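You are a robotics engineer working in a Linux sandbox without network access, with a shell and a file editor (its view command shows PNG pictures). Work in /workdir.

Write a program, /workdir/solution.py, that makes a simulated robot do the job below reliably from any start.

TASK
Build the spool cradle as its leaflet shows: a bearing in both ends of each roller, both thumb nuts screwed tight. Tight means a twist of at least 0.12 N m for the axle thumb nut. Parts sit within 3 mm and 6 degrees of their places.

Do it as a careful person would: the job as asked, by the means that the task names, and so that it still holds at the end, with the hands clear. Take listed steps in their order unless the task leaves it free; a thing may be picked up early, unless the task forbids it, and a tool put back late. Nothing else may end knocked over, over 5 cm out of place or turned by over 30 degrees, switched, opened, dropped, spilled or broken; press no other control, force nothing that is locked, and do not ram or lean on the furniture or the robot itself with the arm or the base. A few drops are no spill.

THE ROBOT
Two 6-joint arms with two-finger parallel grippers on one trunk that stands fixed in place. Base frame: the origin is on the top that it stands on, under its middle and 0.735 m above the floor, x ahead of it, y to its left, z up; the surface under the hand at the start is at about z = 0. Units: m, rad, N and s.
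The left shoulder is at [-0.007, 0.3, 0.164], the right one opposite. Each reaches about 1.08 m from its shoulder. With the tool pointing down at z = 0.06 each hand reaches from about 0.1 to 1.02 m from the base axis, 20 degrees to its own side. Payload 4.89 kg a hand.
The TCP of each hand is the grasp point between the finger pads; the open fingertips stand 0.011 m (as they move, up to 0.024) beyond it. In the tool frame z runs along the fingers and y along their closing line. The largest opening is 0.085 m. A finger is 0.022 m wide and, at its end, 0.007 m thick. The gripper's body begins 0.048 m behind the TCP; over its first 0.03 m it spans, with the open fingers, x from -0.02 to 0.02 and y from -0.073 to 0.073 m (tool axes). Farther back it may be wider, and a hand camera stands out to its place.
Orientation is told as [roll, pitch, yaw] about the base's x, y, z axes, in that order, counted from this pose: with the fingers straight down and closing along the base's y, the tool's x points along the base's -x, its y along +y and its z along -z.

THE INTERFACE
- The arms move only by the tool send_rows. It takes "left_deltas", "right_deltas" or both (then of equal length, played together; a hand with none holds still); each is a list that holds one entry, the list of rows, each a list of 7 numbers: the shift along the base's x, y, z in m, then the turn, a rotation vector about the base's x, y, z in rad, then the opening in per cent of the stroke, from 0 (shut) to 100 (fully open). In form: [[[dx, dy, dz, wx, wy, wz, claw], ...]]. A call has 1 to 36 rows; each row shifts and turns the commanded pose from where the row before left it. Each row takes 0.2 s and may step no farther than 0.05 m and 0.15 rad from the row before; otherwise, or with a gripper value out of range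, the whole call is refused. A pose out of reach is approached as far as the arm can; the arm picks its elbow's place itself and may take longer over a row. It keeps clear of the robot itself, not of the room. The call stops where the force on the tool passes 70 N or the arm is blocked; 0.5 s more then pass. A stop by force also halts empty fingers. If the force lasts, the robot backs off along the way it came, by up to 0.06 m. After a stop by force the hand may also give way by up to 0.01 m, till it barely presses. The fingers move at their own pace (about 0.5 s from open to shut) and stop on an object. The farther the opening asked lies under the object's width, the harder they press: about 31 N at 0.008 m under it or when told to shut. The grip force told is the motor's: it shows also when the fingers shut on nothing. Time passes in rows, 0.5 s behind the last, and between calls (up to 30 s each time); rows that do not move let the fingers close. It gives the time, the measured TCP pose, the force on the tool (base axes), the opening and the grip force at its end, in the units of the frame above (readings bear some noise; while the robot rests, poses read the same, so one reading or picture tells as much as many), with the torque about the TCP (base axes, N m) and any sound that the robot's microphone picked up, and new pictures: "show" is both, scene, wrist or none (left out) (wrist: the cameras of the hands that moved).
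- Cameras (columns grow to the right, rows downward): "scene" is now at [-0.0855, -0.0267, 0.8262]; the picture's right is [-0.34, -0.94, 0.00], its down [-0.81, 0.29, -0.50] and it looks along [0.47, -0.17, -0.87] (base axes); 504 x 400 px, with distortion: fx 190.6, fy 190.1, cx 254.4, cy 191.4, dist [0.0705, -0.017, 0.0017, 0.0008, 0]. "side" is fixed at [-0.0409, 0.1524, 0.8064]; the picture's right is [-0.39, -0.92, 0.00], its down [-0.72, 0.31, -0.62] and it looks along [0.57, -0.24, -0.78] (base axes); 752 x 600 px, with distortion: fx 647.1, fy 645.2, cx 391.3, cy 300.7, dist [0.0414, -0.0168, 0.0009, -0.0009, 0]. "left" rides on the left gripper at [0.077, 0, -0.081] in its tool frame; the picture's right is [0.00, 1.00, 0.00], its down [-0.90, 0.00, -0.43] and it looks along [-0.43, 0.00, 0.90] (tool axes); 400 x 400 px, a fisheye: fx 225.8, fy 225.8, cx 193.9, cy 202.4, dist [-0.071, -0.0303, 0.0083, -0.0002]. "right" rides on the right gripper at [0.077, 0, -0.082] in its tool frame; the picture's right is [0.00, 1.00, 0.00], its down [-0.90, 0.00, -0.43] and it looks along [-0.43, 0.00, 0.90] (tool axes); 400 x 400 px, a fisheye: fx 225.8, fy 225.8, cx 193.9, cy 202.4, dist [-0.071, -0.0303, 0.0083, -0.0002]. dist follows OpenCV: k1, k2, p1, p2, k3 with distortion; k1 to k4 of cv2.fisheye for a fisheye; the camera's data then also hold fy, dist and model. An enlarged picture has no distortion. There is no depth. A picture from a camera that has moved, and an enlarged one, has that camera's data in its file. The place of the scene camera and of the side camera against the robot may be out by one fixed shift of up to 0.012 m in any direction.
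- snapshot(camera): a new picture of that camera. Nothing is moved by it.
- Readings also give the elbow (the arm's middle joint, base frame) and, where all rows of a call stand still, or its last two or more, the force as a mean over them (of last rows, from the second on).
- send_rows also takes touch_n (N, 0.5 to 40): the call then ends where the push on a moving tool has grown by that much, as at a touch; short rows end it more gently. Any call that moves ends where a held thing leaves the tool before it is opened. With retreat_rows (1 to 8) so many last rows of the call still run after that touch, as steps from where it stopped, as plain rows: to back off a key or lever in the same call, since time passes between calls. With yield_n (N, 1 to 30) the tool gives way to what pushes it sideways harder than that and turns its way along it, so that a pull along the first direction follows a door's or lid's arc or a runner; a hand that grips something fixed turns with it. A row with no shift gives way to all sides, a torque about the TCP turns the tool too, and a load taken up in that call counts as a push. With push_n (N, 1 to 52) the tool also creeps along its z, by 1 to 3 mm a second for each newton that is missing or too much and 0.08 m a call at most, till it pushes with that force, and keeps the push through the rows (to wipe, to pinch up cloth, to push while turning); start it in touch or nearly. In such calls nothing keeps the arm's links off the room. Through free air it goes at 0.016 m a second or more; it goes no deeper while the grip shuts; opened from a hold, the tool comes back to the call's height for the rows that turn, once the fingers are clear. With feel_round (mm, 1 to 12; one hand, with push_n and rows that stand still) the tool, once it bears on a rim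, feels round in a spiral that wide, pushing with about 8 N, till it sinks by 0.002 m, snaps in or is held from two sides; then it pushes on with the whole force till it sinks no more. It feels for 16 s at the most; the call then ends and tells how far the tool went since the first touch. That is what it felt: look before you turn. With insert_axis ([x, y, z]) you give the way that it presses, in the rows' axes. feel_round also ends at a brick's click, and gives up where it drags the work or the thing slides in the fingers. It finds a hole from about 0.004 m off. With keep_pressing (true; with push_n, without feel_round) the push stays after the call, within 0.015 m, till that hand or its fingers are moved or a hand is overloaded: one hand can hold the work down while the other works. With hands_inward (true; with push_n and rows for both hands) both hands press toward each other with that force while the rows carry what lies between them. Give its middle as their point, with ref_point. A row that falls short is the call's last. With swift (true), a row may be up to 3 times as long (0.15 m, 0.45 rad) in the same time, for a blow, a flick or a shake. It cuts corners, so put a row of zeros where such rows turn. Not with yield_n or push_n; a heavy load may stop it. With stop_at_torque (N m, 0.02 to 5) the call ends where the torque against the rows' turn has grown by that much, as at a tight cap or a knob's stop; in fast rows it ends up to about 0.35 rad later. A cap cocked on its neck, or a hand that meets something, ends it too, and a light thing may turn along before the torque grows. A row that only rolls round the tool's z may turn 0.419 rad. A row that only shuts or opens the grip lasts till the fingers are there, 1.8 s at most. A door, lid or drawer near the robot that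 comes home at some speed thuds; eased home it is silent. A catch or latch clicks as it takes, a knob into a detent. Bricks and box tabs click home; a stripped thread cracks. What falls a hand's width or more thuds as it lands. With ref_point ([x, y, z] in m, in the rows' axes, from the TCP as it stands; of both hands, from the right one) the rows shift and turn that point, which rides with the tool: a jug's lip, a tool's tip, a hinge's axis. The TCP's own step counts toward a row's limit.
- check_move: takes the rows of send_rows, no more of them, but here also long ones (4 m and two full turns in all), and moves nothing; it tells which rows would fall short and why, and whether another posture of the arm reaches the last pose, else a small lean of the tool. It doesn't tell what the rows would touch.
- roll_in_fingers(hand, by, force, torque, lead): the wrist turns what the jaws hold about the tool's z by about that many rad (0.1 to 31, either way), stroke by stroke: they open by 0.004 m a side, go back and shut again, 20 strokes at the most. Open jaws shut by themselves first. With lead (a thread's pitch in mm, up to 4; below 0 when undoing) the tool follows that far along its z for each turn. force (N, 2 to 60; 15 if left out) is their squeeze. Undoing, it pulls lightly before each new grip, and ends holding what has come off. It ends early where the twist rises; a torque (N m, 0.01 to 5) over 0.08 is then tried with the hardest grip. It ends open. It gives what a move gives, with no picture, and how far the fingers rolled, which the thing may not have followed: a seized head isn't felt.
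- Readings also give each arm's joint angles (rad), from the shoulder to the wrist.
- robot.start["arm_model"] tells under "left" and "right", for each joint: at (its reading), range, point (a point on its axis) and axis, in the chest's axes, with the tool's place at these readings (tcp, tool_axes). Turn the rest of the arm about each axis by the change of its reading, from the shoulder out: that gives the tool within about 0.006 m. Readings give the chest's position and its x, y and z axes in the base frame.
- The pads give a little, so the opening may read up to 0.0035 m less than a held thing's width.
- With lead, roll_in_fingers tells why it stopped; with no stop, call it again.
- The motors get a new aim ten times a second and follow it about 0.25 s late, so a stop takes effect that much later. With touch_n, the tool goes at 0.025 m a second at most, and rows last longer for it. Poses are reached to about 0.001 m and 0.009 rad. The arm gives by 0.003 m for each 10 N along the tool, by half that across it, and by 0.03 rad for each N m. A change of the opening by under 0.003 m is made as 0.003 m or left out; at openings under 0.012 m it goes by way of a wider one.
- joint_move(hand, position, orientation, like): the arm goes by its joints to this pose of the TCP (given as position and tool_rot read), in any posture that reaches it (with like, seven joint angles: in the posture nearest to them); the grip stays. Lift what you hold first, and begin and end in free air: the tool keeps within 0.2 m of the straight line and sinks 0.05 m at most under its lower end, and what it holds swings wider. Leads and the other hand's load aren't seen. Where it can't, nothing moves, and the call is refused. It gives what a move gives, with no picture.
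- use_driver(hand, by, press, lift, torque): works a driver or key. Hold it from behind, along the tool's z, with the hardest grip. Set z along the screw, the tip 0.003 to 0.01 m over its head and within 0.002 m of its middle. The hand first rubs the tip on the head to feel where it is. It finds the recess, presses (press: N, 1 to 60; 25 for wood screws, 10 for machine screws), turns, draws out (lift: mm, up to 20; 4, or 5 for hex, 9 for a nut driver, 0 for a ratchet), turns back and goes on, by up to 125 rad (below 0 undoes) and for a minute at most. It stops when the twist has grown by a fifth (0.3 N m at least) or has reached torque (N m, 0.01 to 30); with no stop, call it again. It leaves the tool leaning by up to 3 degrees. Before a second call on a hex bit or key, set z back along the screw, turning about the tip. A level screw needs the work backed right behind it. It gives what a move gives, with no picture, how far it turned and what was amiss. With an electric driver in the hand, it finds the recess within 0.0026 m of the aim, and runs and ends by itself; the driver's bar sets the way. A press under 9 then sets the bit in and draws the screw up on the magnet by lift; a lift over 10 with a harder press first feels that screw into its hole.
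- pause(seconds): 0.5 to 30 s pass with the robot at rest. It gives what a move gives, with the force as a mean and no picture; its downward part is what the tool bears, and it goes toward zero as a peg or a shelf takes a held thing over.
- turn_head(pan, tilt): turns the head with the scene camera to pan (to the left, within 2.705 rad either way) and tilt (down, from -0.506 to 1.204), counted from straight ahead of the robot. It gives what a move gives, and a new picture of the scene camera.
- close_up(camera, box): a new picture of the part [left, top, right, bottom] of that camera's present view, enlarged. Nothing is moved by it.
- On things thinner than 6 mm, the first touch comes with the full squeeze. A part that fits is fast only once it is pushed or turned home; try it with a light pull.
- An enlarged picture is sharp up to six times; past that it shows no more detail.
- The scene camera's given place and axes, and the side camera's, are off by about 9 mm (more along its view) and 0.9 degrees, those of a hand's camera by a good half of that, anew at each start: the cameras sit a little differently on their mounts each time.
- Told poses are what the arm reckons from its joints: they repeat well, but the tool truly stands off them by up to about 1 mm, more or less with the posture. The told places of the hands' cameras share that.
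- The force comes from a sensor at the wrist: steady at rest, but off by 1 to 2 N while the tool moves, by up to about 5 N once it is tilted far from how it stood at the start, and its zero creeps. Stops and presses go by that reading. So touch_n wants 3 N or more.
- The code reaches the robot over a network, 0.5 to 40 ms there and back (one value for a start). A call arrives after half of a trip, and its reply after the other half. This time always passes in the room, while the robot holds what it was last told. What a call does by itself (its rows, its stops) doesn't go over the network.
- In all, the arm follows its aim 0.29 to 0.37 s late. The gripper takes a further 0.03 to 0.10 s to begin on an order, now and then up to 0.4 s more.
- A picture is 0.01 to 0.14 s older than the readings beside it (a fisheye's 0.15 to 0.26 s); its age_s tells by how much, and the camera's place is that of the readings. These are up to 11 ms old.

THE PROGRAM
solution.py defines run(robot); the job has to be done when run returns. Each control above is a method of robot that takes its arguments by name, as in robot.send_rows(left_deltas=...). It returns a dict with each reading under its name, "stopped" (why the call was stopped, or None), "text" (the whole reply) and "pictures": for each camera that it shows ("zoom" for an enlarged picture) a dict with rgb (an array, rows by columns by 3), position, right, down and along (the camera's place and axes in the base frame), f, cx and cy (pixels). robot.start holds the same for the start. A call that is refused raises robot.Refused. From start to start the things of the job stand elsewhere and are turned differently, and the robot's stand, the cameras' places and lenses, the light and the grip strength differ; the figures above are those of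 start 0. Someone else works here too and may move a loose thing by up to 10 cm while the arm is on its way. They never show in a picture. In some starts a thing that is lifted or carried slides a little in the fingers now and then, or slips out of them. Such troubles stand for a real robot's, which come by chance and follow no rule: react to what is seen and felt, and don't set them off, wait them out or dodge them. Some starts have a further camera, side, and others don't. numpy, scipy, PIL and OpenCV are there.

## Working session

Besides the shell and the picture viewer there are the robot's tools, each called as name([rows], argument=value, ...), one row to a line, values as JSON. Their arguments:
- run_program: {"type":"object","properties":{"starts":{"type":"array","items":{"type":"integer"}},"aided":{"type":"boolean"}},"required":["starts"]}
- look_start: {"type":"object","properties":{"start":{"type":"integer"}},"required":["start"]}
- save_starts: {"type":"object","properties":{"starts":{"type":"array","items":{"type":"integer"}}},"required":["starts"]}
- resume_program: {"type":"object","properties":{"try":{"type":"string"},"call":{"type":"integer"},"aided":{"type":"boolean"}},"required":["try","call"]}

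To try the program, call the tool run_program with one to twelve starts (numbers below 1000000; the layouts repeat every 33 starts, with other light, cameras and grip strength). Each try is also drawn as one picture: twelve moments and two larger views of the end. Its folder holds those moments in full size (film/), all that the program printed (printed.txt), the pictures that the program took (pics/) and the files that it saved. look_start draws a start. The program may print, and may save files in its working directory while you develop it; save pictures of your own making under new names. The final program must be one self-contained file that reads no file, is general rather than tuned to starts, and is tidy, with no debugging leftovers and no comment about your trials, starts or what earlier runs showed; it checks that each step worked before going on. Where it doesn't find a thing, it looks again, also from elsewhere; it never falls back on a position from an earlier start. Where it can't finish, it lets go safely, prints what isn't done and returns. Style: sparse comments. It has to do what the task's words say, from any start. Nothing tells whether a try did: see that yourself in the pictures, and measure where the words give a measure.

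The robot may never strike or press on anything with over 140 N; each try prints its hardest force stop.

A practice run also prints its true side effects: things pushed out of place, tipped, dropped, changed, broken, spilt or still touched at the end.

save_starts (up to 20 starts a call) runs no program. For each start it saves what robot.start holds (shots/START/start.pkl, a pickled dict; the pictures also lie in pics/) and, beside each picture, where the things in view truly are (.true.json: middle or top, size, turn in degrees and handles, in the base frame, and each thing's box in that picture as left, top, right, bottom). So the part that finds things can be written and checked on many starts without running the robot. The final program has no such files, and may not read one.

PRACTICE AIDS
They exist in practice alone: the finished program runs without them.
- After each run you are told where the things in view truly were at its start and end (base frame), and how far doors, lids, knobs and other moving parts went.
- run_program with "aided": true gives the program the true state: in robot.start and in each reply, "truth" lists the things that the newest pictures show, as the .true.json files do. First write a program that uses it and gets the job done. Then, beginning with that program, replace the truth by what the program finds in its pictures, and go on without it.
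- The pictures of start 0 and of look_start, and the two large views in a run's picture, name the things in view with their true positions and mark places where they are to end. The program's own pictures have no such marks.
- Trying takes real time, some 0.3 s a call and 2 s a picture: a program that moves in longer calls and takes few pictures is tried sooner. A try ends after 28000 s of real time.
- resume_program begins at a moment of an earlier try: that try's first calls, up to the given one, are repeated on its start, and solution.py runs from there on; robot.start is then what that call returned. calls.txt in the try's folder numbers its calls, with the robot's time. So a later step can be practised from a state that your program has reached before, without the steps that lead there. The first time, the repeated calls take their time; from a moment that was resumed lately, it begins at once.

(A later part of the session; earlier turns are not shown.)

run_program(starts=[132,133,135,136,137,138,141,143], aided=true)

```text
start 132: the program ran to its end; ended at 2562 s after 1502 calls; force stops 0; side effects: none; picture: runs/046_start132/film.png
truly, at the start (base frame, m): cradle frame middle [0.33, -0.197, 0.055], turned 162.0 degrees; sealed roller bearing middle [0.678, -0.029, 0.015], turned 169.0 degrees; sealed roller bearing middle [0.637, -0.021, 0.015], turned 169.0 degrees; sealed roller bearing middle [0.67, -0.07, 0.015], turned 169.0 degrees; sealed roller bearing middle [0.629, -0.062, 0.015], turned 169.0 degrees; flanged roller middle [0.272, -0.082, 0.036], turned -114.0 degrees; axle spacer middle [0.483, -0.078, 0.004], turned 151.0 degrees; brace bar middle [0.659, -0.125, 0.051], turned 169.0 degrees; flanged roller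 middle [0.544, -0.19, 0.036], turned 123.0 degrees; axle spacer middle [0.187, -0.104, 0.004], turned 37.0 degrees; brace bar middle [0.618, -0.117, 0.051], turned 169.0 degrees; cradle cheek middle [0.339, 0.022, 0.004], turned -13.0 degrees; axle thumb nut middle [0.517, 0.023, 0.007], turned -107.0 degrees; axle thumb nut middle [0.255, -0.28, 0.007], turned 3.0 degrees; spool cradle leaflet middle [0.546, -0.414, 0.133], turned -170.0 degrees; bearing rack middle [0.648, -0.073, 0.011], turned 169.0 degrees
truly, at the end (base frame, m): 
Stopped: no thumb nut is to be seen
Not fitted: thumb nut

start 133: the program ran to its end; ended at 1386 s after 729 calls; force stops 0; side effects: none; picture: runs/046_start133/film.png
truly, at the start (base frame, m): cradle frame middle [0.456, -0.16, 0.055], turned -135.0 degrees; sealed roller bearing middle [0.656, 0.012, 0.015], turned 168.0 degrees; sealed roller bearing middle [0.615, 0.021, 0.015], turned 168.0 degrees; sealed roller bearing middle [0.647, -0.029, 0.015], turned 168.0 degrees; sealed roller bearing middle [0.606, -0.02, 0.015], turned 168.0 degrees; flanged roller middle [0.333, -0.108, 0.036], turned -117.0 degrees; axle spacer middle [0.567, -0.17, 0.004], turned -30.0 degrees; brace bar middle [0.635, -0.083, 0.051], turned 168.0 degrees; flanged roller middle [0.312, -0.028, 0.036], turned 169.0 degrees; axle spacer middle [0.167, -0.181, 0.004], turned 98.0 degrees; brace bar middle [0.594, -0.075, 0.051], turned 168.0 degrees; cradle cheek middle [0.436, -0.027, 0.004], turned -173.0 degrees; axle thumb nut middle [0.179, -0.058, 0.007], turned 76.0 degrees; axle thumb nut middle [0.253, -0.206, 0.007], turned 168.0 degrees; spool cradle leaflet middle [0.404, -0.403, 0.133],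 turned 164.0 degrees; bearing rack middle [0.625, -0.031, 0.011], turned 168.0 degrees
truly, at the end (base frame, m): cradle frame middle [0.454, -0.158, 0.055], turned -132.0 degrees; sealed roller bearing middle [0.491, -0.132, 0.08], turned 0.0 degrees; sealed roller bearing middle [0.491, -0.132, 0.015], turned 62.0 degrees; sealed roller bearing middle [0.432, -0.197, 0.015], turned -136.0 degrees; sealed roller bearing middle [0.432, -0.197, 0.08], turned 37.0 degrees; flanged roller middle [0.432, -0.197, 0.047], turned -110.0 degrees; axle spacer middle [0.432, -0.197, 0.087], turned -53.0 degrees; brace bar middle [0.453, -0.136, 0.054], turned 112.0 degrees; flanged roller middle [0.491, -0.132, 0.047], turned -108.0 degrees; axle spacer middle [0.492, -0.132, 0.087], turned 127.0 degrees; brace bar middle [0.433, -0.159, 0.054], turned 83.0 degrees; cradle cheek middle [0.454, -0.158, 0.095], turned -132.0 degrees; axle thumb nut middle [0.491, -0.132, 0.107], turned 46.0 degrees; axle thumb nut middle [0.432, -0.197, 0.107], turned 169.0 degrees; bearing rack middle [0.625, -0.031, 0.011], turned 168.0 degrees; spool cradle leaflet middle [0.404, -0.403, 0.133], turned 164.0 degrees
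The spool cradle is built.

start 135: the program ran to its end; ended at 1678 s after 1052 calls; force stops 0; side effects: none; picture: runs/046_start135/film.png
truly, at the start (base frame, m): cradle frame middle [0.48, -0.164, 0.055], turned -20.0 degrees; sealed roller bearing middle [0.678, 0.017, 0.015], turned 164.0 degrees; sealed roller bearing middle [0.637, 0.029, 0.015], turned 164.0 degrees; sealed roller bearing middle [0.666, -0.023, 0.015], turned 164.0 degrees; sealed roller bearing middle [0.625, -0.012, 0.015], turned 164.0 degrees; flanged roller middle [0.274, 0.006, 0.036], turned 23.0 degrees; axle spacer middle [0.271, -0.099, 0.004], turned 144.0 degrees; brace bar middle [0.65, -0.077, 0.051], turned 164.0 degrees; flanged roller middle [0.291, -0.2, 0.036], turned -150.0 degrees; axle spacer middle [0.349, -0.114, 0.004], turned 60.0 degrees; brace bar middle [0.61, -0.065, 0.051], turned 164.0 degrees; cradle cheek middle [0.482, 0.008, 0.004], turned 1.0 degrees; axle thumb nut middle [0.415, -0.074, 0.007], turned 85.0 degrees; axle thumb nut middle [0.159, 0.006, 0.007], turned 30.0 degrees; spool cradle leaflet middle [0.498, -0.403, 0.133], turned 172.0 degrees; bearing rack middle [0.644, -0.024, 0.011], turned 164.0 degrees
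truly, at the end (base frame, m): cradle frame middle [0.476, -0.163, 0.055], turned -18.0 degrees; sealed roller bearing middle [0.521, -0.167, 0.08], turned 103.0 degrees; sealed roller bearing middle [0.437, -0.14, 0.015], turned 94.0 degrees; sealed roller bearing middle [0.438, -0.14, 0.079], turned 105.0 degrees; sealed roller bearing middle [0.521, -0.167, 0.015], turned 85.0 degrees; flanged roller middle [0.438, -0.14, 0.047], turned 38.0 degrees; axle spacer middle [0.522, -0.167, 0.087], turned 116.0 degrees; brace bar middle [0.457, -0.173, 0.054], turned -138.0 degrees; flanged roller middle [0.521, -0.167, 0.047], turned 159.0 degrees; axle spacer middle [0.824, -0.517, 0.006], turned 162.0 degrees; brace bar middle [0.486, -0.182, 0.054], turned 6.0 degrees; cradle cheek middle [0.482, 0.008, 0.004], turned 1.0 degrees; axle thumb nut middle [0.415, -0.074, 0.007], turned 85.0 degrees; axle thumb nut middle [0.159, 0.006, 0.007], turned 30.0 degrees; spool cradle leaflet middle [0.498, -0.403, 0.133], turned 172.0 degrees; bearing rack middle [0.644, -0.024, 0.011], turned 164.0 degrees
Stopped: the fingers missed the spacer
Not fitted: spacer, cheek, thumb nut, thumb nut

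start 136: the program ran to its end; ended at 603 s after 371 calls; force stops 0; side effects: none; picture: runs/046_start136/film.png
truly, at the start (base frame, m): cradle frame middle [0.553, -0.172, 0.055], turned -16.0 degrees; sealed roller bearing middle [0.663, 0.024, 0.015], turned -162.0 degrees; sealed roller bearing middle [0.623, 0.011, 0.015], turned -162.0 degrees; sealed roller bearing middle [0.675, -0.016, 0.015], turned -162.0 degrees; sealed roller bearing middle [0.635, -0.029, 0.015], turned -162.0 degrees; flanged roller middle [0.357, -0.182, 0.036], turned 32.0 degrees; axle spacer middle [0.455, -0.158, 0.004], turned 56.0 degrees; brace bar middle [0.692, -0.069, 0.051], turned -162.0 degrees; flanged roller middle [0.247, 0.029, 0.036], turned 4.0 degrees; axle spacer middle [0.461, -0.045, 0.004], turned -91.0 degrees; brace bar middle [0.652, -0.082, 0.051], turned -162.0 degrees; cradle cheek middle [0.528, -0.025, 0.004], turned 94.0 degrees; axle thumb nut middle [0.353, 0.053, 0.007], turned 125.0 degrees; axle thumb nut middle [0.22, -0.218, 0.007], turned -177.0 degrees; spool cradle leaflet middle [0.517, -0.356, 0.133], turned -174.0 degrees; bearing rack middle [0.658, -0.029, 0.011], turned -162.0 degrees
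truly, at the end (base frame, m): cradle frame middle [0.553, -0.172, 0.055], turned -16.0 degrees; sealed roller bearing middle [0.663, 0.024, 0.015], turned -162.0 degrees; sealed roller bearing middle [0.623, 0.011, 0.015], turned -162.0 degrees; sealed roller bearing middle [0.675, -0.016, 0.015], turned -162.0 degrees; sealed roller bearing middle [0.635, -0.029, 0.015], turned -162.0 degrees; flanged roller middle [0.357, -0.182, 0.036], turned 32.0 degrees; axle spacer middle [0.455, -0.158, 0.004], turned 56.0 degrees; brace bar middle [0.603, -0.132, 0.046], turned -139.0 degrees; flanged roller middle [0.247, 0.029, 0.036], turned 4.0 degrees; axle spacer middle [0.461, -0.045, 0.004], turned -91.0 degrees; brace bar middle [0.563, -0.19, 0.054], turned -173.0 degrees; cradle cheek middle [0.528, -0.025, 0.004], turned 94.0 degrees; axle thumb nut middle [0.353, 0.053, 0.007], turned 125.0 degrees; axle thumb nut middle [0.22, -0.218, 0.007], turned -177.0 degrees; bearing rack middle [0.658, -0.029, 0.011], turned -162.0 degrees; round blower middle [0.899, -0.099, 0.008], turned -172.0 degrees
Stopped: no brace bar is to be seen
Not fitted: brace bar, bearing, bearing, roller, roller, bearing, bearing, spacer, spacer, cheek, thumb nut, thumb nut

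start 137: the program ran to its end; ended at 1506 s after 825 calls; force stops 0; side effects: none; picture: runs/046_start137/film.png
truly, at the start (base frame, m): cradle frame middle [0.326, -0.176, 0.055], turned 170.0 degrees; sealed roller bearing middle [0.646, 0.008, 0.015], turned 152.0 degrees; sealed roller bearing middle [0.609, 0.028, 0.015], turned 152.0 degrees; sealed roller bearing middle [0.627, -0.029, 0.015], turned 152.0 degrees; sealed roller bearing middle [0.59, -0.009, 0.015], turned 152.0 degrees; flanged roller middle [0.511, -0.191, 0.036], turned 161.0 degrees; axle spacer middle [0.265, 0.054, 0.004], turned 109.0 degrees; brace bar middle [0.601, -0.078, 0.051], turned 152.0 degrees; flanged roller middle [0.251, -0.094, 0.036], turned 35.0 degrees; axle spacer middle [0.166, 0.035, 0.004], turned -111.0 degrees; brace bar middle [0.563, -0.059, 0.051], turned 152.0 degrees; cradle cheek middle [0.42, -0.005, 0.004], turned 21.0 degrees; axle thumb nut middle [0.247, -0.005, 0.007], turned 15.0 degrees; axle thumb nut middle [0.176, -0.1, 0.007], turned -13.0 degrees; spool cradle leaflet middle [0.427, -0.42, 0.133], turned 164.0 degrees; bearing rack middle [0.605, -0.025, 0.011], turned 152.0 degrees
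truly, at the end (base frame, m): cradle frame middle [0.326, -0.178, 0.055], turned 174.0 degrees; sealed roller bearing middle [0.281, -0.183, 0.08], turned 94.0 degrees; sealed roller bearing middle [0.369, -0.192, 0.015], turned -111.0 degrees; sealed roller bearing middle [0.281, -0.184, 0.015], turned -159.0 degrees; sealed roller bearing middle [0.369, -0.192, 0.08], turned -8.0 degrees; flanged roller middle [0.281, -0.183, 0.047], turned 106.0 degrees; axle spacer middle [0.369, -0.192, 0.087], turned 27.0 degrees; brace bar middle [0.342, -0.164, 0.054], turned 76.0 degrees; flanged roller middle [0.369, -0.192, 0.047], turned 58.0 degrees; axle spacer middle [0.282, -0.183, 0.087], turned -67.0 degrees; brace bar middle [0.313, -0.161, 0.054], turned 31.0 degrees; cradle cheek middle [0.326, -0.177, 0.095], turned 174.0 degrees; axle thumb nut middle [0.369, -0.192, 0.107], turned 19.0 degrees; axle thumb nut middle [0.281, -0.183, 0.107], turned -3.0 degrees; spool cradle leaflet middle [0.427, -0.421, 0.133], turned 165.0 degrees; bearing rack middle [0.605, -0.025, 0.011], turned 152.0 degrees
The spool cradle is built.

start 138: the program ran to its end; ended at 1869 s after 1073 calls; force stops 0; side effects: none; picture: runs/046_start138/film.png
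truly, at the start (base frame, m): cradle frame middle [0.449, -0.193, 0.055], turned -101.0 degrees; sealed roller bearing middle [0.634, -0.094, 0.015], turned -167.0 degrees; sealed roller bearing middle [0.593, -0.103, 0.015], turned -167.0 degrees; sealed roller bearing middle [0.643, -0.135, 0.015], turned -167.0 degrees; sealed roller bearing middle [0.602, -0.144, 0.015], turned -167.0 degrees; flanged roller middle [0.233, -0.193, 0.036], turned -120.0 degrees; axle spacer middle [0.531, -0.217, 0.004], turned 3.0 degrees; brace bar middle [0.656, -0.189, 0.051], turned -167.0 degrees; flanged roller middle [0.172, -0.04, 0.036], turned -86.0 degrees; axle spacer middle [0.357, -0.085, 0.004], turned 80.0 degrees; brace bar middle [0.615, -0.199, 0.051], turned -167.0 degrees; cradle cheek middle [0.454, -0.04, 0.004], turned -140.0 degrees; axle thumb nut middle [0.253, 0.01, 0.007], turned 109.0 degrees; axle thumb nut middle [0.439, 0.071, 0.007], turned -126.0 degrees; spool cradle leaflet middle [0.545, -0.411, 0.133], turned -179.0 degrees; bearing rack middle [0.624, -0.146, 0.011], turned -167.0 degrees
truly, at the end (base frame, m): cradle frame middle [0.457, -0.192, 0.055], turned -95.0 degrees; sealed roller bearing middle [0.463, -0.237, 0.079], turned -153.0 degrees; sealed roller bearing middle [0.471, -0.15, 0.08], turned 163.0 degrees; sealed roller bearing middle [0.471, -0.15, 0.015], turned 162.0 degrees; sealed roller bearing middle [0.463, -0.237, 0.014], turned -173.0 degrees; flanged roller middle [0.463, -0.237, 0.047], turned -83.0 degrees; axle spacer middle [0.471, -0.149, 0.087], turned 97.0 degrees; brace bar middle [0.441, -0.206, 0.054], turned -143.0 degrees; flanged roller middle [0.471, -0.15, 0.047], turned -123.0 degrees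; axle spacer middle [0.463, -0.237, 0.087], turned 127.0 degrees; brace bar middle [0.443, -0.176, 0.054], turned -133.0 degrees; cradle cheek middle [0.457, -0.193, 0.094], turned -95.0 degrees; axle thumb nut middle [0.463, -0.237, 0.107], turned 102.0 degrees; axle thumb nut middle [0.471, -0.15, 0.107], turned -125.0 degrees; bearing rack middle [0.624, -0.146, 0.011], turned -167.0 degrees; spool cradle leaflet middle [0.545, -0.411, 0.133], turned -178.0 degrees
The spool cradle is built.

start 141: the program ran to its end; ended at 1592 s after 1017 calls; force stops 0; side effects: none; picture: runs/046_start141/film.png
truly, at the start (base frame, m): cradle frame middle [0.4, -0.108, 0.055], turned 1.0 degrees; sealed roller bearing middle [0.604, -0.02, 0.015], turned -159.0 degrees; sealed roller bearing middle [0.564, -0.035, 0.015], turned -159.0 degrees; sealed roller bearing middle [0.619, -0.059, 0.015], turned -159.0 degrees; sealed roller bearing middle [0.58, -0.074, 0.015], turned -159.0 degrees; flanged roller middle [0.316, -0.237, 0.036], turned 76.0 degrees; axle spacer middle [0.473, -0.031, 0.004], turned -78.0 degrees; brace bar middle [0.639, -0.111, 0.051], turned -159.0 degrees; flanged roller middle [0.188, -0.23, 0.036], turned -79.0 degrees; axle spacer middle [0.168, 0.04, 0.004], turned 3.0 degrees; brace bar middle [0.6, -0.126, 0.051], turned -159.0 degrees; cradle cheek middle [0.359, 0.004, 0.004], turned -178.0 degrees; axle thumb nut middle [0.492, -0.213, 0.007], turned 44.0 degrees; axle thumb nut middle [0.251, -0.066, 0.007], turned -126.0 degrees; spool cradle leaflet middle [0.501, -0.405, 0.133], turned 179.0 degrees; bearing rack middle [0.602, -0.073, 0.011], turned -159.0 degrees
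truly, at the end (base frame, m): cradle frame middle [0.396, -0.125, 0.055], turned -5.0 degrees; sealed roller bearing middle [0.195, -0.451, 0.004], turned 66.0 degrees; sealed roller bearing middle [0.353, -0.111, 0.015], turned -107.0 degrees; sealed roller bearing middle [0.441, -0.119, 0.08], turned 117.0 degrees; sealed roller bearing middle [0.441, -0.119, 0.015], turned 156.0 degrees; flanged roller middle [0.441, -0.119, 0.047], turned 39.0 degrees; axle spacer middle [0.473, -0.031, 0.004], turned -78.0 degrees; brace bar middle [0.38, -0.139, 0.054], turned -77.0 degrees; flanged roller middle [0.354, -0.11, 0.047], turned -36.0 degrees; axle spacer middle [0.167, 0.043, 0.004], turned 8.0 degrees; brace bar middle [0.41, -0.141, 0.054], turned -103.0 degrees; cradle cheek middle [0.359, 0.004, 0.004], turned -178.0 degrees; axle thumb nut middle [0.492, -0.213, 0.007], turned 44.0 degrees; axle thumb nut middle [0.251, -0.066, 0.007], turned -126.0 degrees; bearing rack middle [0.602, -0.073, 0.011], turned -159.0 degrees; spool cradle leaflet middle [0.501, -0.405, 0.133], turned 179.0 degrees
Stopped: there is no room to take the fallen bearing
Not fitted: bearing, spacer, spacer, cheek, thumb nut, thumb nut

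start 143: the program ran to its end; ended at 1289 s after 813 calls; force stops 0; side effects: none; picture: runs/046_start143/film.png
truly, at the start (base frame, m): cradle frame middle [0.386, -0.152, 0.055], turned 54.0 degrees; sealed roller bearing middle [0.688, -0.136, 0.015], turned 164.0 degrees; sealed roller bearing middle [0.648, -0.124, 0.015], turned 164.0 degrees; sealed roller bearing middle [0.677, -0.176, 0.015], turned 164.0 degrees; sealed roller bearing middle [0.636, -0.165, 0.015], turned 164.0 degrees; flanged roller middle [0.266, 0.05, 0.036], turned -143.0 degrees; axle spacer middle [0.265, -0.038, 0.004], turned 92.0 degrees; brace bar middle [0.661, -0.23, 0.051], turned 164.0 degrees; flanged roller middle [0.238, -0.168, 0.036], turned -113.0 degrees; axle spacer middle [0.246, -0.112, 0.004], turned 46.0 degrees; brace bar middle [0.621, -0.218, 0.051], turned 164.0 degrees; cradle cheek middle [0.385, 0.045, 0.004], turned 11.0 degrees; axle thumb nut middle [0.518, -0.154, 0.007], turned -97.0 degrees; axle thumb nut middle [0.161, -0.04, 0.007], turned -51.0 degrees; bearing rack middle [0.654, -0.177, 0.011], turned 164.0 degrees; square fan middle [0.85, -0.245, 0.005], turned 175.0 degrees
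truly, at the end (base frame, m): cradle frame middle [0.388, -0.151, 0.055], turned 54.0 degrees; sealed roller bearing middle [0.406, -0.109, 0.08], turned 137.0 degrees; sealed roller bearing middle [0.354, -0.181, 0.014], turned 86.0 degrees; sealed roller bearing middle [0.406, -0.109, 0.015], turned -131.0 degrees; sealed roller bearing middle [0.355, -0.181, 0.08], turned 43.0 degrees; flanged roller middle [0.354, -0.181, 0.047], turned 147.0 degrees; axle spacer middle [0.406, -0.109, 0.087], turned 92.0 degrees; brace bar middle [0.392, -0.172, 0.054], turned 52.0 degrees; flanged roller middle [0.406, -0.109, 0.047], turned -149.0 degrees; axle spacer middle [0.354, -0.181, 0.087], turned -30.0 degrees; brace bar middle [0.409, -0.147, 0.054], turned 82.0 degrees; cradle cheek middle [0.381, 0.046, 0.004], turned 11.0 degrees; axle thumb nut middle [0.518, -0.154, 0.007], turned -97.0 degrees; axle thumb nut middle [0.161, -0.04, 0.007], turned -51.0 degrees; spool cradle leaflet middle [0.372, -0.415, 0.133], turned -171.0 degrees; bearing rack middle [0.654, -0.177, 0.011], turned 164.0 degrees
Stopped: no cheek is to be seen
Not fitted: cheek, thumb nut, thumb nut
```

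```bash
cd /workdir; ls; ls dev; wc -l dev/p*.py; ls tries 2>/dev/null | tail -20
```

```text
__pycache__
dev
pics
runs
shots
solution.py
start0
base.py
dr.sh
ds.py
e1.py
e10.py
e11.py
e2.py
e3.py
e4.py
e5.py
e6.py
e7.py
e8.py
e9.py
ed.py
geo.py
geo2.py
lg.sh
lib.py
mk.sh
old_p1_v7.txt
old_p3_v7.txt
old_p4_fingertip.txt
old_p4_v5.txt
old_p4_v6.txt
old_p4_v7.txt
ov.py
p0_head.py
p1_hand.py
p2_see.py
p3_kit.py
p4_job.py
p9_debug.py
pl.py
pr.py
rep.sh
t1.py
t10.py
t11.py
t12.py
t13.py
t14.py
t15.py
t16.py
t17.py
t18.py
t19.py
t2.py
t20.py
t21.py
t22.py
t23.py
t24.py
t25.py
t26.py
t27.py
t28.py
t29.py
t3.py
t30.py
t4.py
t5.py
t6.py
t7.py
t8.py
t9.py
tile.py
tq.py
tw.py
v1.py
v2.py
x1.py
x2.py
   55 dev/p0_head.py
  209 dev/p1_hand.py
  222 dev/p2_see.py
  255 dev/p3_kit.py
  635 dev/p4_job.py
  143 dev/p9_debug.py
   14 dev/pl.py
    8 dev/pr.py
 1541 total
```

```bash
cd /workdir; cat dev/p0_head.py dev/p1_hand.py
```

```text
"""Builds the spool cradle with the left hand, guided by its camera and by touch."""
from collections import namedtuple
from copy import copy
from itertools import product, takewhile

import cv2
import numpy as np
from scipy.ndimage import gaussian_filter1d
from scipy.optimize import least_squares
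from scipy.spatial.transform import Rotation as Rot

UP = np.array([0.0, 0.0, 1.0])
ZERO = np.zeros(3)
LEVEL = Rot.identity()


class Mishap(Exception):
    """Something did not go as meant."""


def mm(*values):
    return np.array(values, float) / 1000


def spin(angle):
    return Rot.from_rotvec(angle * UP)


def wrap(angle):
    return (angle + np.pi) % (2 * np.pi) - np.pi


def heading(angle):
    return np.stack([np.cos(angle), np.sin(angle), np.zeros_like(angle, float)], -1)


def flat(vector):
    return np.array([vector[0], vector[1], 0.0])


def at_height(point, z):
    return np.array([point[0], point[1], z])


def apart(a, b):
    return float(np.hypot(a[0] - b[0], a[1] - b[1]))


def swing_twist(rot):
    """Splits a rotation into a lean (level rotation vector) after a turn about the vertical."""
    q = rot.as_quat()
    yaw = wrap(2 * np.arctan2(q[2], q[3]))
    return (rot * spin(-yaw)).as_rotvec(), yaw


# ---------------------------------------------------------------- the hand

STROKE = 0.085
STIFFNESS = 2200
PUSH = 54


def tip_length(opening):
    """How far the fingertips stand beyond the TCP."""
    return float(np.interp(opening, [0.0, 0.022, 0.029, 0.038, 0.056, 0.07, 0.085],
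                           [0.0237, 0.0237, 0.0233, 0.0223, 0.019, 0.0155, 0.0107]))


def tips(opening, pitch=0.0):
    """The lowest point between the fingertips, with the hand pitched about their closing line."""
    return np.array([0.01 * np.sign(pitch), 0, -tip_length(opening)])


def leaning(yaw, pitch):
    """The lean of a hand that is pitched about its closing line; above zero, the camera rises."""
    return pitch * heading(yaw + np.pi / 2)


def skin(opening):
    """Points on the hand's outside, in its own axes."""
    half, tip = 500 * opening, -1000 * tip_length(opening)
    boxes = [(-11, 11, half, half + 8, tip, tip + 12), (-11, 11, half, half + 14, tip + 12, tip + 36),
             (-20, 20, half, half + 28, tip + 36, 30), (-20, 20, half, 65 + half / 5, 30, 80),
             (-20, 20, 0, half, 48, 80), (-38, 38, 0, 38, 80, 140), (-95, -38, 0, 16, 68, 100),
             (28, 52, 0, 20, 63, 100), (-50, 50, 0, 50, 140, 260)]
    points = []
    for box in boxes:
        step = 5 if box[4] < 70 else 15
        ticks = [np.linspace(low, high, int((high - low) / step) + 2) for low, high in np.reshape(box, (3, 2))]
        block = np.stack(np.meshgrid(*ticks, indexing="ij"), -1)
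        points += [face.reshape(-1, 3) for face in (block[0], block[-1], block[:, -1], block[:, :, 0])]
    points = np.vstack(points) / 1000
    return np.vstack([points, points * [1, -1, 1]])


class Hand:
    """One arm. Its own axes are the base's at yaw 0: z up the fingers, the camera towards -x."""

    def __init__(self, robot, side):
        self.robot, self.side = robot, side
        self.shoulder = np.add(robot.start["chest position"], robot.start["arm_model"][side]["point"][0])
        self.read(robot.start)
        self.claw = min(self.opening, STROKE)
        self.accept()

    def read(self, reply):
        side = self.side
        self.reply = reply
        self.pos = np.array(reply[side + "_position"], float)
        self.rot = Rot.from_euler("xyz", reply[side + "_tool_rot"])
        self.force = np.array(reply[side + "_ft_force"], float)
        self.torque = np.array(reply[side + "_wrist_torque"], float)
        self.opening = reply[side + "_opening"]
        self.squeeze = reply[side + "_gripper_force"]
        self.joints = reply[side + "_joint angles"]
        self.stopped = reply["stopped"]

    def accept(self):
        """Takes the measured pose as the commanded one."""
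        self.aim, self.aim_rot = self.pos.copy(), self.rot

    @property
    def yaw(self):
        """The commanded yaw, counted on the branch that the wrist is wound to."""
        wound = self.joints[6] - self.joints[0] if self.side == "left" else self.joints[0] - self.joints[6]
        return wound + wrap(swing_twist(self.aim_rot)[1] - wound)

    def stretch(self, tcp, rot):
        """How far out from the shoulder, and how far above it, the forearm ends."""
        wrist = tcp + rot.apply(0.242 * UP) - self.shoulder
        out = flat(wrist) / np.hypot(*wrist[:2])
        link = np.cross(rot.apply(UP), np.cross(UP, out))
        link *= 0.1 / np.linalg.norm(link)
        return np.sqrt(max(wrist[:2] @ wrist[:2] - 0.133 ** 2, 0)) + link @ out, wrist[2] + link[2]

    def ceiling(self, point, rot=LEVEL):
        """How high the TCP can stand over a point; out of reach, this is below the table."""
        span, rise = self.stretch(flat(point), rot)
        return np.sqrt(max(0.81 ** 2 - span ** 2, 0)) - rise

    def manages(self, tcp, rot, drop):
        """Whether the hand can come down this far to a pose, with the wrist well above the table."""
        span, rise = self.stretch(tcp, rot)
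        return span > 0.2 and self.shoulder[2] + rise > 0.16 and self.ceiling(tcp, rot) > tcp[2] + drop

    def inward(self, point, height, rot=LEVEL):
        """The nearest place to a point at which the TCP can stand this high."""
        while self.ceiling(point, rot) < height:
            point = point + 0.005 * flat(self.shoulder - point)
        return at_height(point, height)

    def yaws(self, point, every=np.pi / 12):
        """Yaws that the wrist can be wound to over a point."""
        middle = np.arctan2(*(point - self.shoulder)[1::-1]) + np.arcsin(0.133 / apart(point, self.shoulder))
        return np.arange(middle - 2.85, middle + 2.85, every)

    def move(self, pos=None, yaw=None, lean=None, opening=None, step=0.04, rest=0, pivot=ZERO, **options):
        """Goes straight to a pose; pos is that of the pivot (hand axes), else of the TCP."""
        pos0, yaw0, lean0 = self.aimed(pivot), self.yaw, swing_twist(self.aim_rot)[0]
        shift = ZERO if pos is None else pos - pos0
        turn = 0.0 if yaw is None else yaw - yaw0
        tilt = ZERO if lean is None else lean - lean0
        if opening is not None:
            self.claw = float(np.clip(opening, 0.0, STROKE))
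        count = int(max(1, np.ceil(np.linalg.norm(shift) / step),
                        np.ceil((abs(turn) + np.linalg.norm(tilt)) / 0.13)))
        shares = [k / count for k in range(1, count + 1)] + [1.0] * rest
        for first in range(0, len(shares), 36):
            began, rows = self.aim, []
            for share in shares[first:first + 36]:
                rot = Rot.from_rotvec(lean0 + share * tilt) * spin(yaw0 + share * turn)
                # The robot rounds its rows; rounding here keeps the commanded pose known.
                d = np.round(pos0 + share * shift - rot.apply(pivot) - self.aim, 4)
                w = np.round((rot * self.aim_rot.inv()).as_rotvec(), 3)
                self.aim, self.aim_rot = self.aim + d, Rot.from_rotvec(w) * self.aim_rot
                rows.append([*map(float, d), *map(float, w), 100 * self.claw / STROKE])
            self.read(self.robot.send_rows(**{self.side + "_deltas": [rows]}, **options))
            if self.stopped:
                way = self.aim - began
                if way.any():
                    self.aim = self.aim + way * (way @ (self.pos - self.aim)) / (way @ way)
                if "touch_n" not in options or np.linalg.norm(self.pos - self.aim) > 0.0015:
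                    self.accept()
                return False
        return True

    def go(self, pos, yaw=None, lean=None, **options):
        """A move that has to arrive."""
        if not self.move(pos, yaw, lean, **options) or np.linalg.norm(self.pos - self.aim) > 0.004:
            self.accept()
            raise Mishap("the hand did not get through (%s)" % (self.stopped or "out of reach"))

    def climb(self, height, step=0.04):
        """Rises to a height: straight up as far as the arm reaches, and from there inward."""
        straight = min(height, self.ceiling(self.aim, self.aim_rot))
        if self.aim[2] < straight - 0.001:
            self.go(at_height(self.aim, straight), step=step)
        if self.aim[2] < height - 0.001:
            self.go(self.inward(self.aim, height, self.aim_rot), step=step)

    def travel(self, pos, yaw, opening=None):
        """Goes up and across to a place, or as near to it as the hand reaches with its fingers downward."""
        self.climb(pos[2])
        self.go(self.inward(pos, pos[2]), yaw, ZERO, opening=opening, rest=2)

    def point(self, pivot):
        return self.pos + self.rot.apply(pivot)

    def aimed(self, pivot):
        return self.aim + self.aim_rot.apply(pivot)

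    def settle(self, pos, yaw=None, lean=None, pivot=ZERO):
        """Goes as near to a pose as the arm's steps of a millimetre allow."""
        self.go(pos, yaw, lean, pivot=pivot, rest=2)
        for _ in range(3):
            miss = self.point(pivot) - pos
            wide = abs(miss) > [0.00055, 0.00055, 0.001]
            if not wide.any():
                break
            self.aim = self.aim + 0.7 * miss * wide
            self.go(pos, pivot=pivot, rest=2)

    def lower(self, z, force, pivot=ZERO):
        """Goes down until the pivot is at this height or meets that force; gives the height reached."""
        self.move(self.aim + (z - self.point(pivot)[2]) * UP, step=0.0045, rest=2, touch_n=force)
        return self.point(pivot)[2]

    def sag(self, force):
        """How far the arm gives under a push from below: upward, and a little outward."""
        return force / STIFFNESS * (UP + 0.18 * flat(self.pos - self.shoulder) / apart(self.pos, self.shoulder))

    def press(self, spot, pivot, home):
        """From a touch, pushes the pivot down to a spot, or home where something seats there; gives the height reached."""
        free, height, stops = self.force[2], np.inf, 0
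        for _ in range(15):
            here, borne = self.point(pivot), self.force[2] - free
            left, sank, height = here[2] - spot[2], height - here[2], here[2]
            seated = left < 0.002 and sank < 0.0008
            if left < -0.003 or (seated if home else left < 0.003) or stops > 2:
                break
            # A stop takes the push away; it is built up again before the next long stroke.
            way = 0.009 if borne < 8 else min(max(left, 0) + 0.004 * home, 0.03)
            stops += not self.move(at_height(spot - self.sag(max(borne, 20)), self.aimed(pivot)[2] - way), step=0.004,
                                   rest=2, pivot=pivot, touch_n=float(np.clip(PUSH - borne, 4, 35)))
        height = self.point(pivot)[2]
        self.unload(free)
        return height

    def bear(self, force):
        """Pushes down on what is held."""
        self.move(self.aim - self.sag(force), step=0.004, rest=2)

    def ease(self):
        """Stops pushing downward."""
        self.move(self.aim + self.sag(STIFFNESS * max(self.pos[2] + 0.0003 - self.aim[2], 0)))

    def unload(self, free):
        """Eases off until the hand no longer pushes."""
        for _ in range(4):
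            self.move(self.aim + self.sag(max(self.force[2] - free, 0)) + 0.003 * UP, step=0.008, rest=2)
            if self.force[2] - free < 3:
                break
        self.accept()
```

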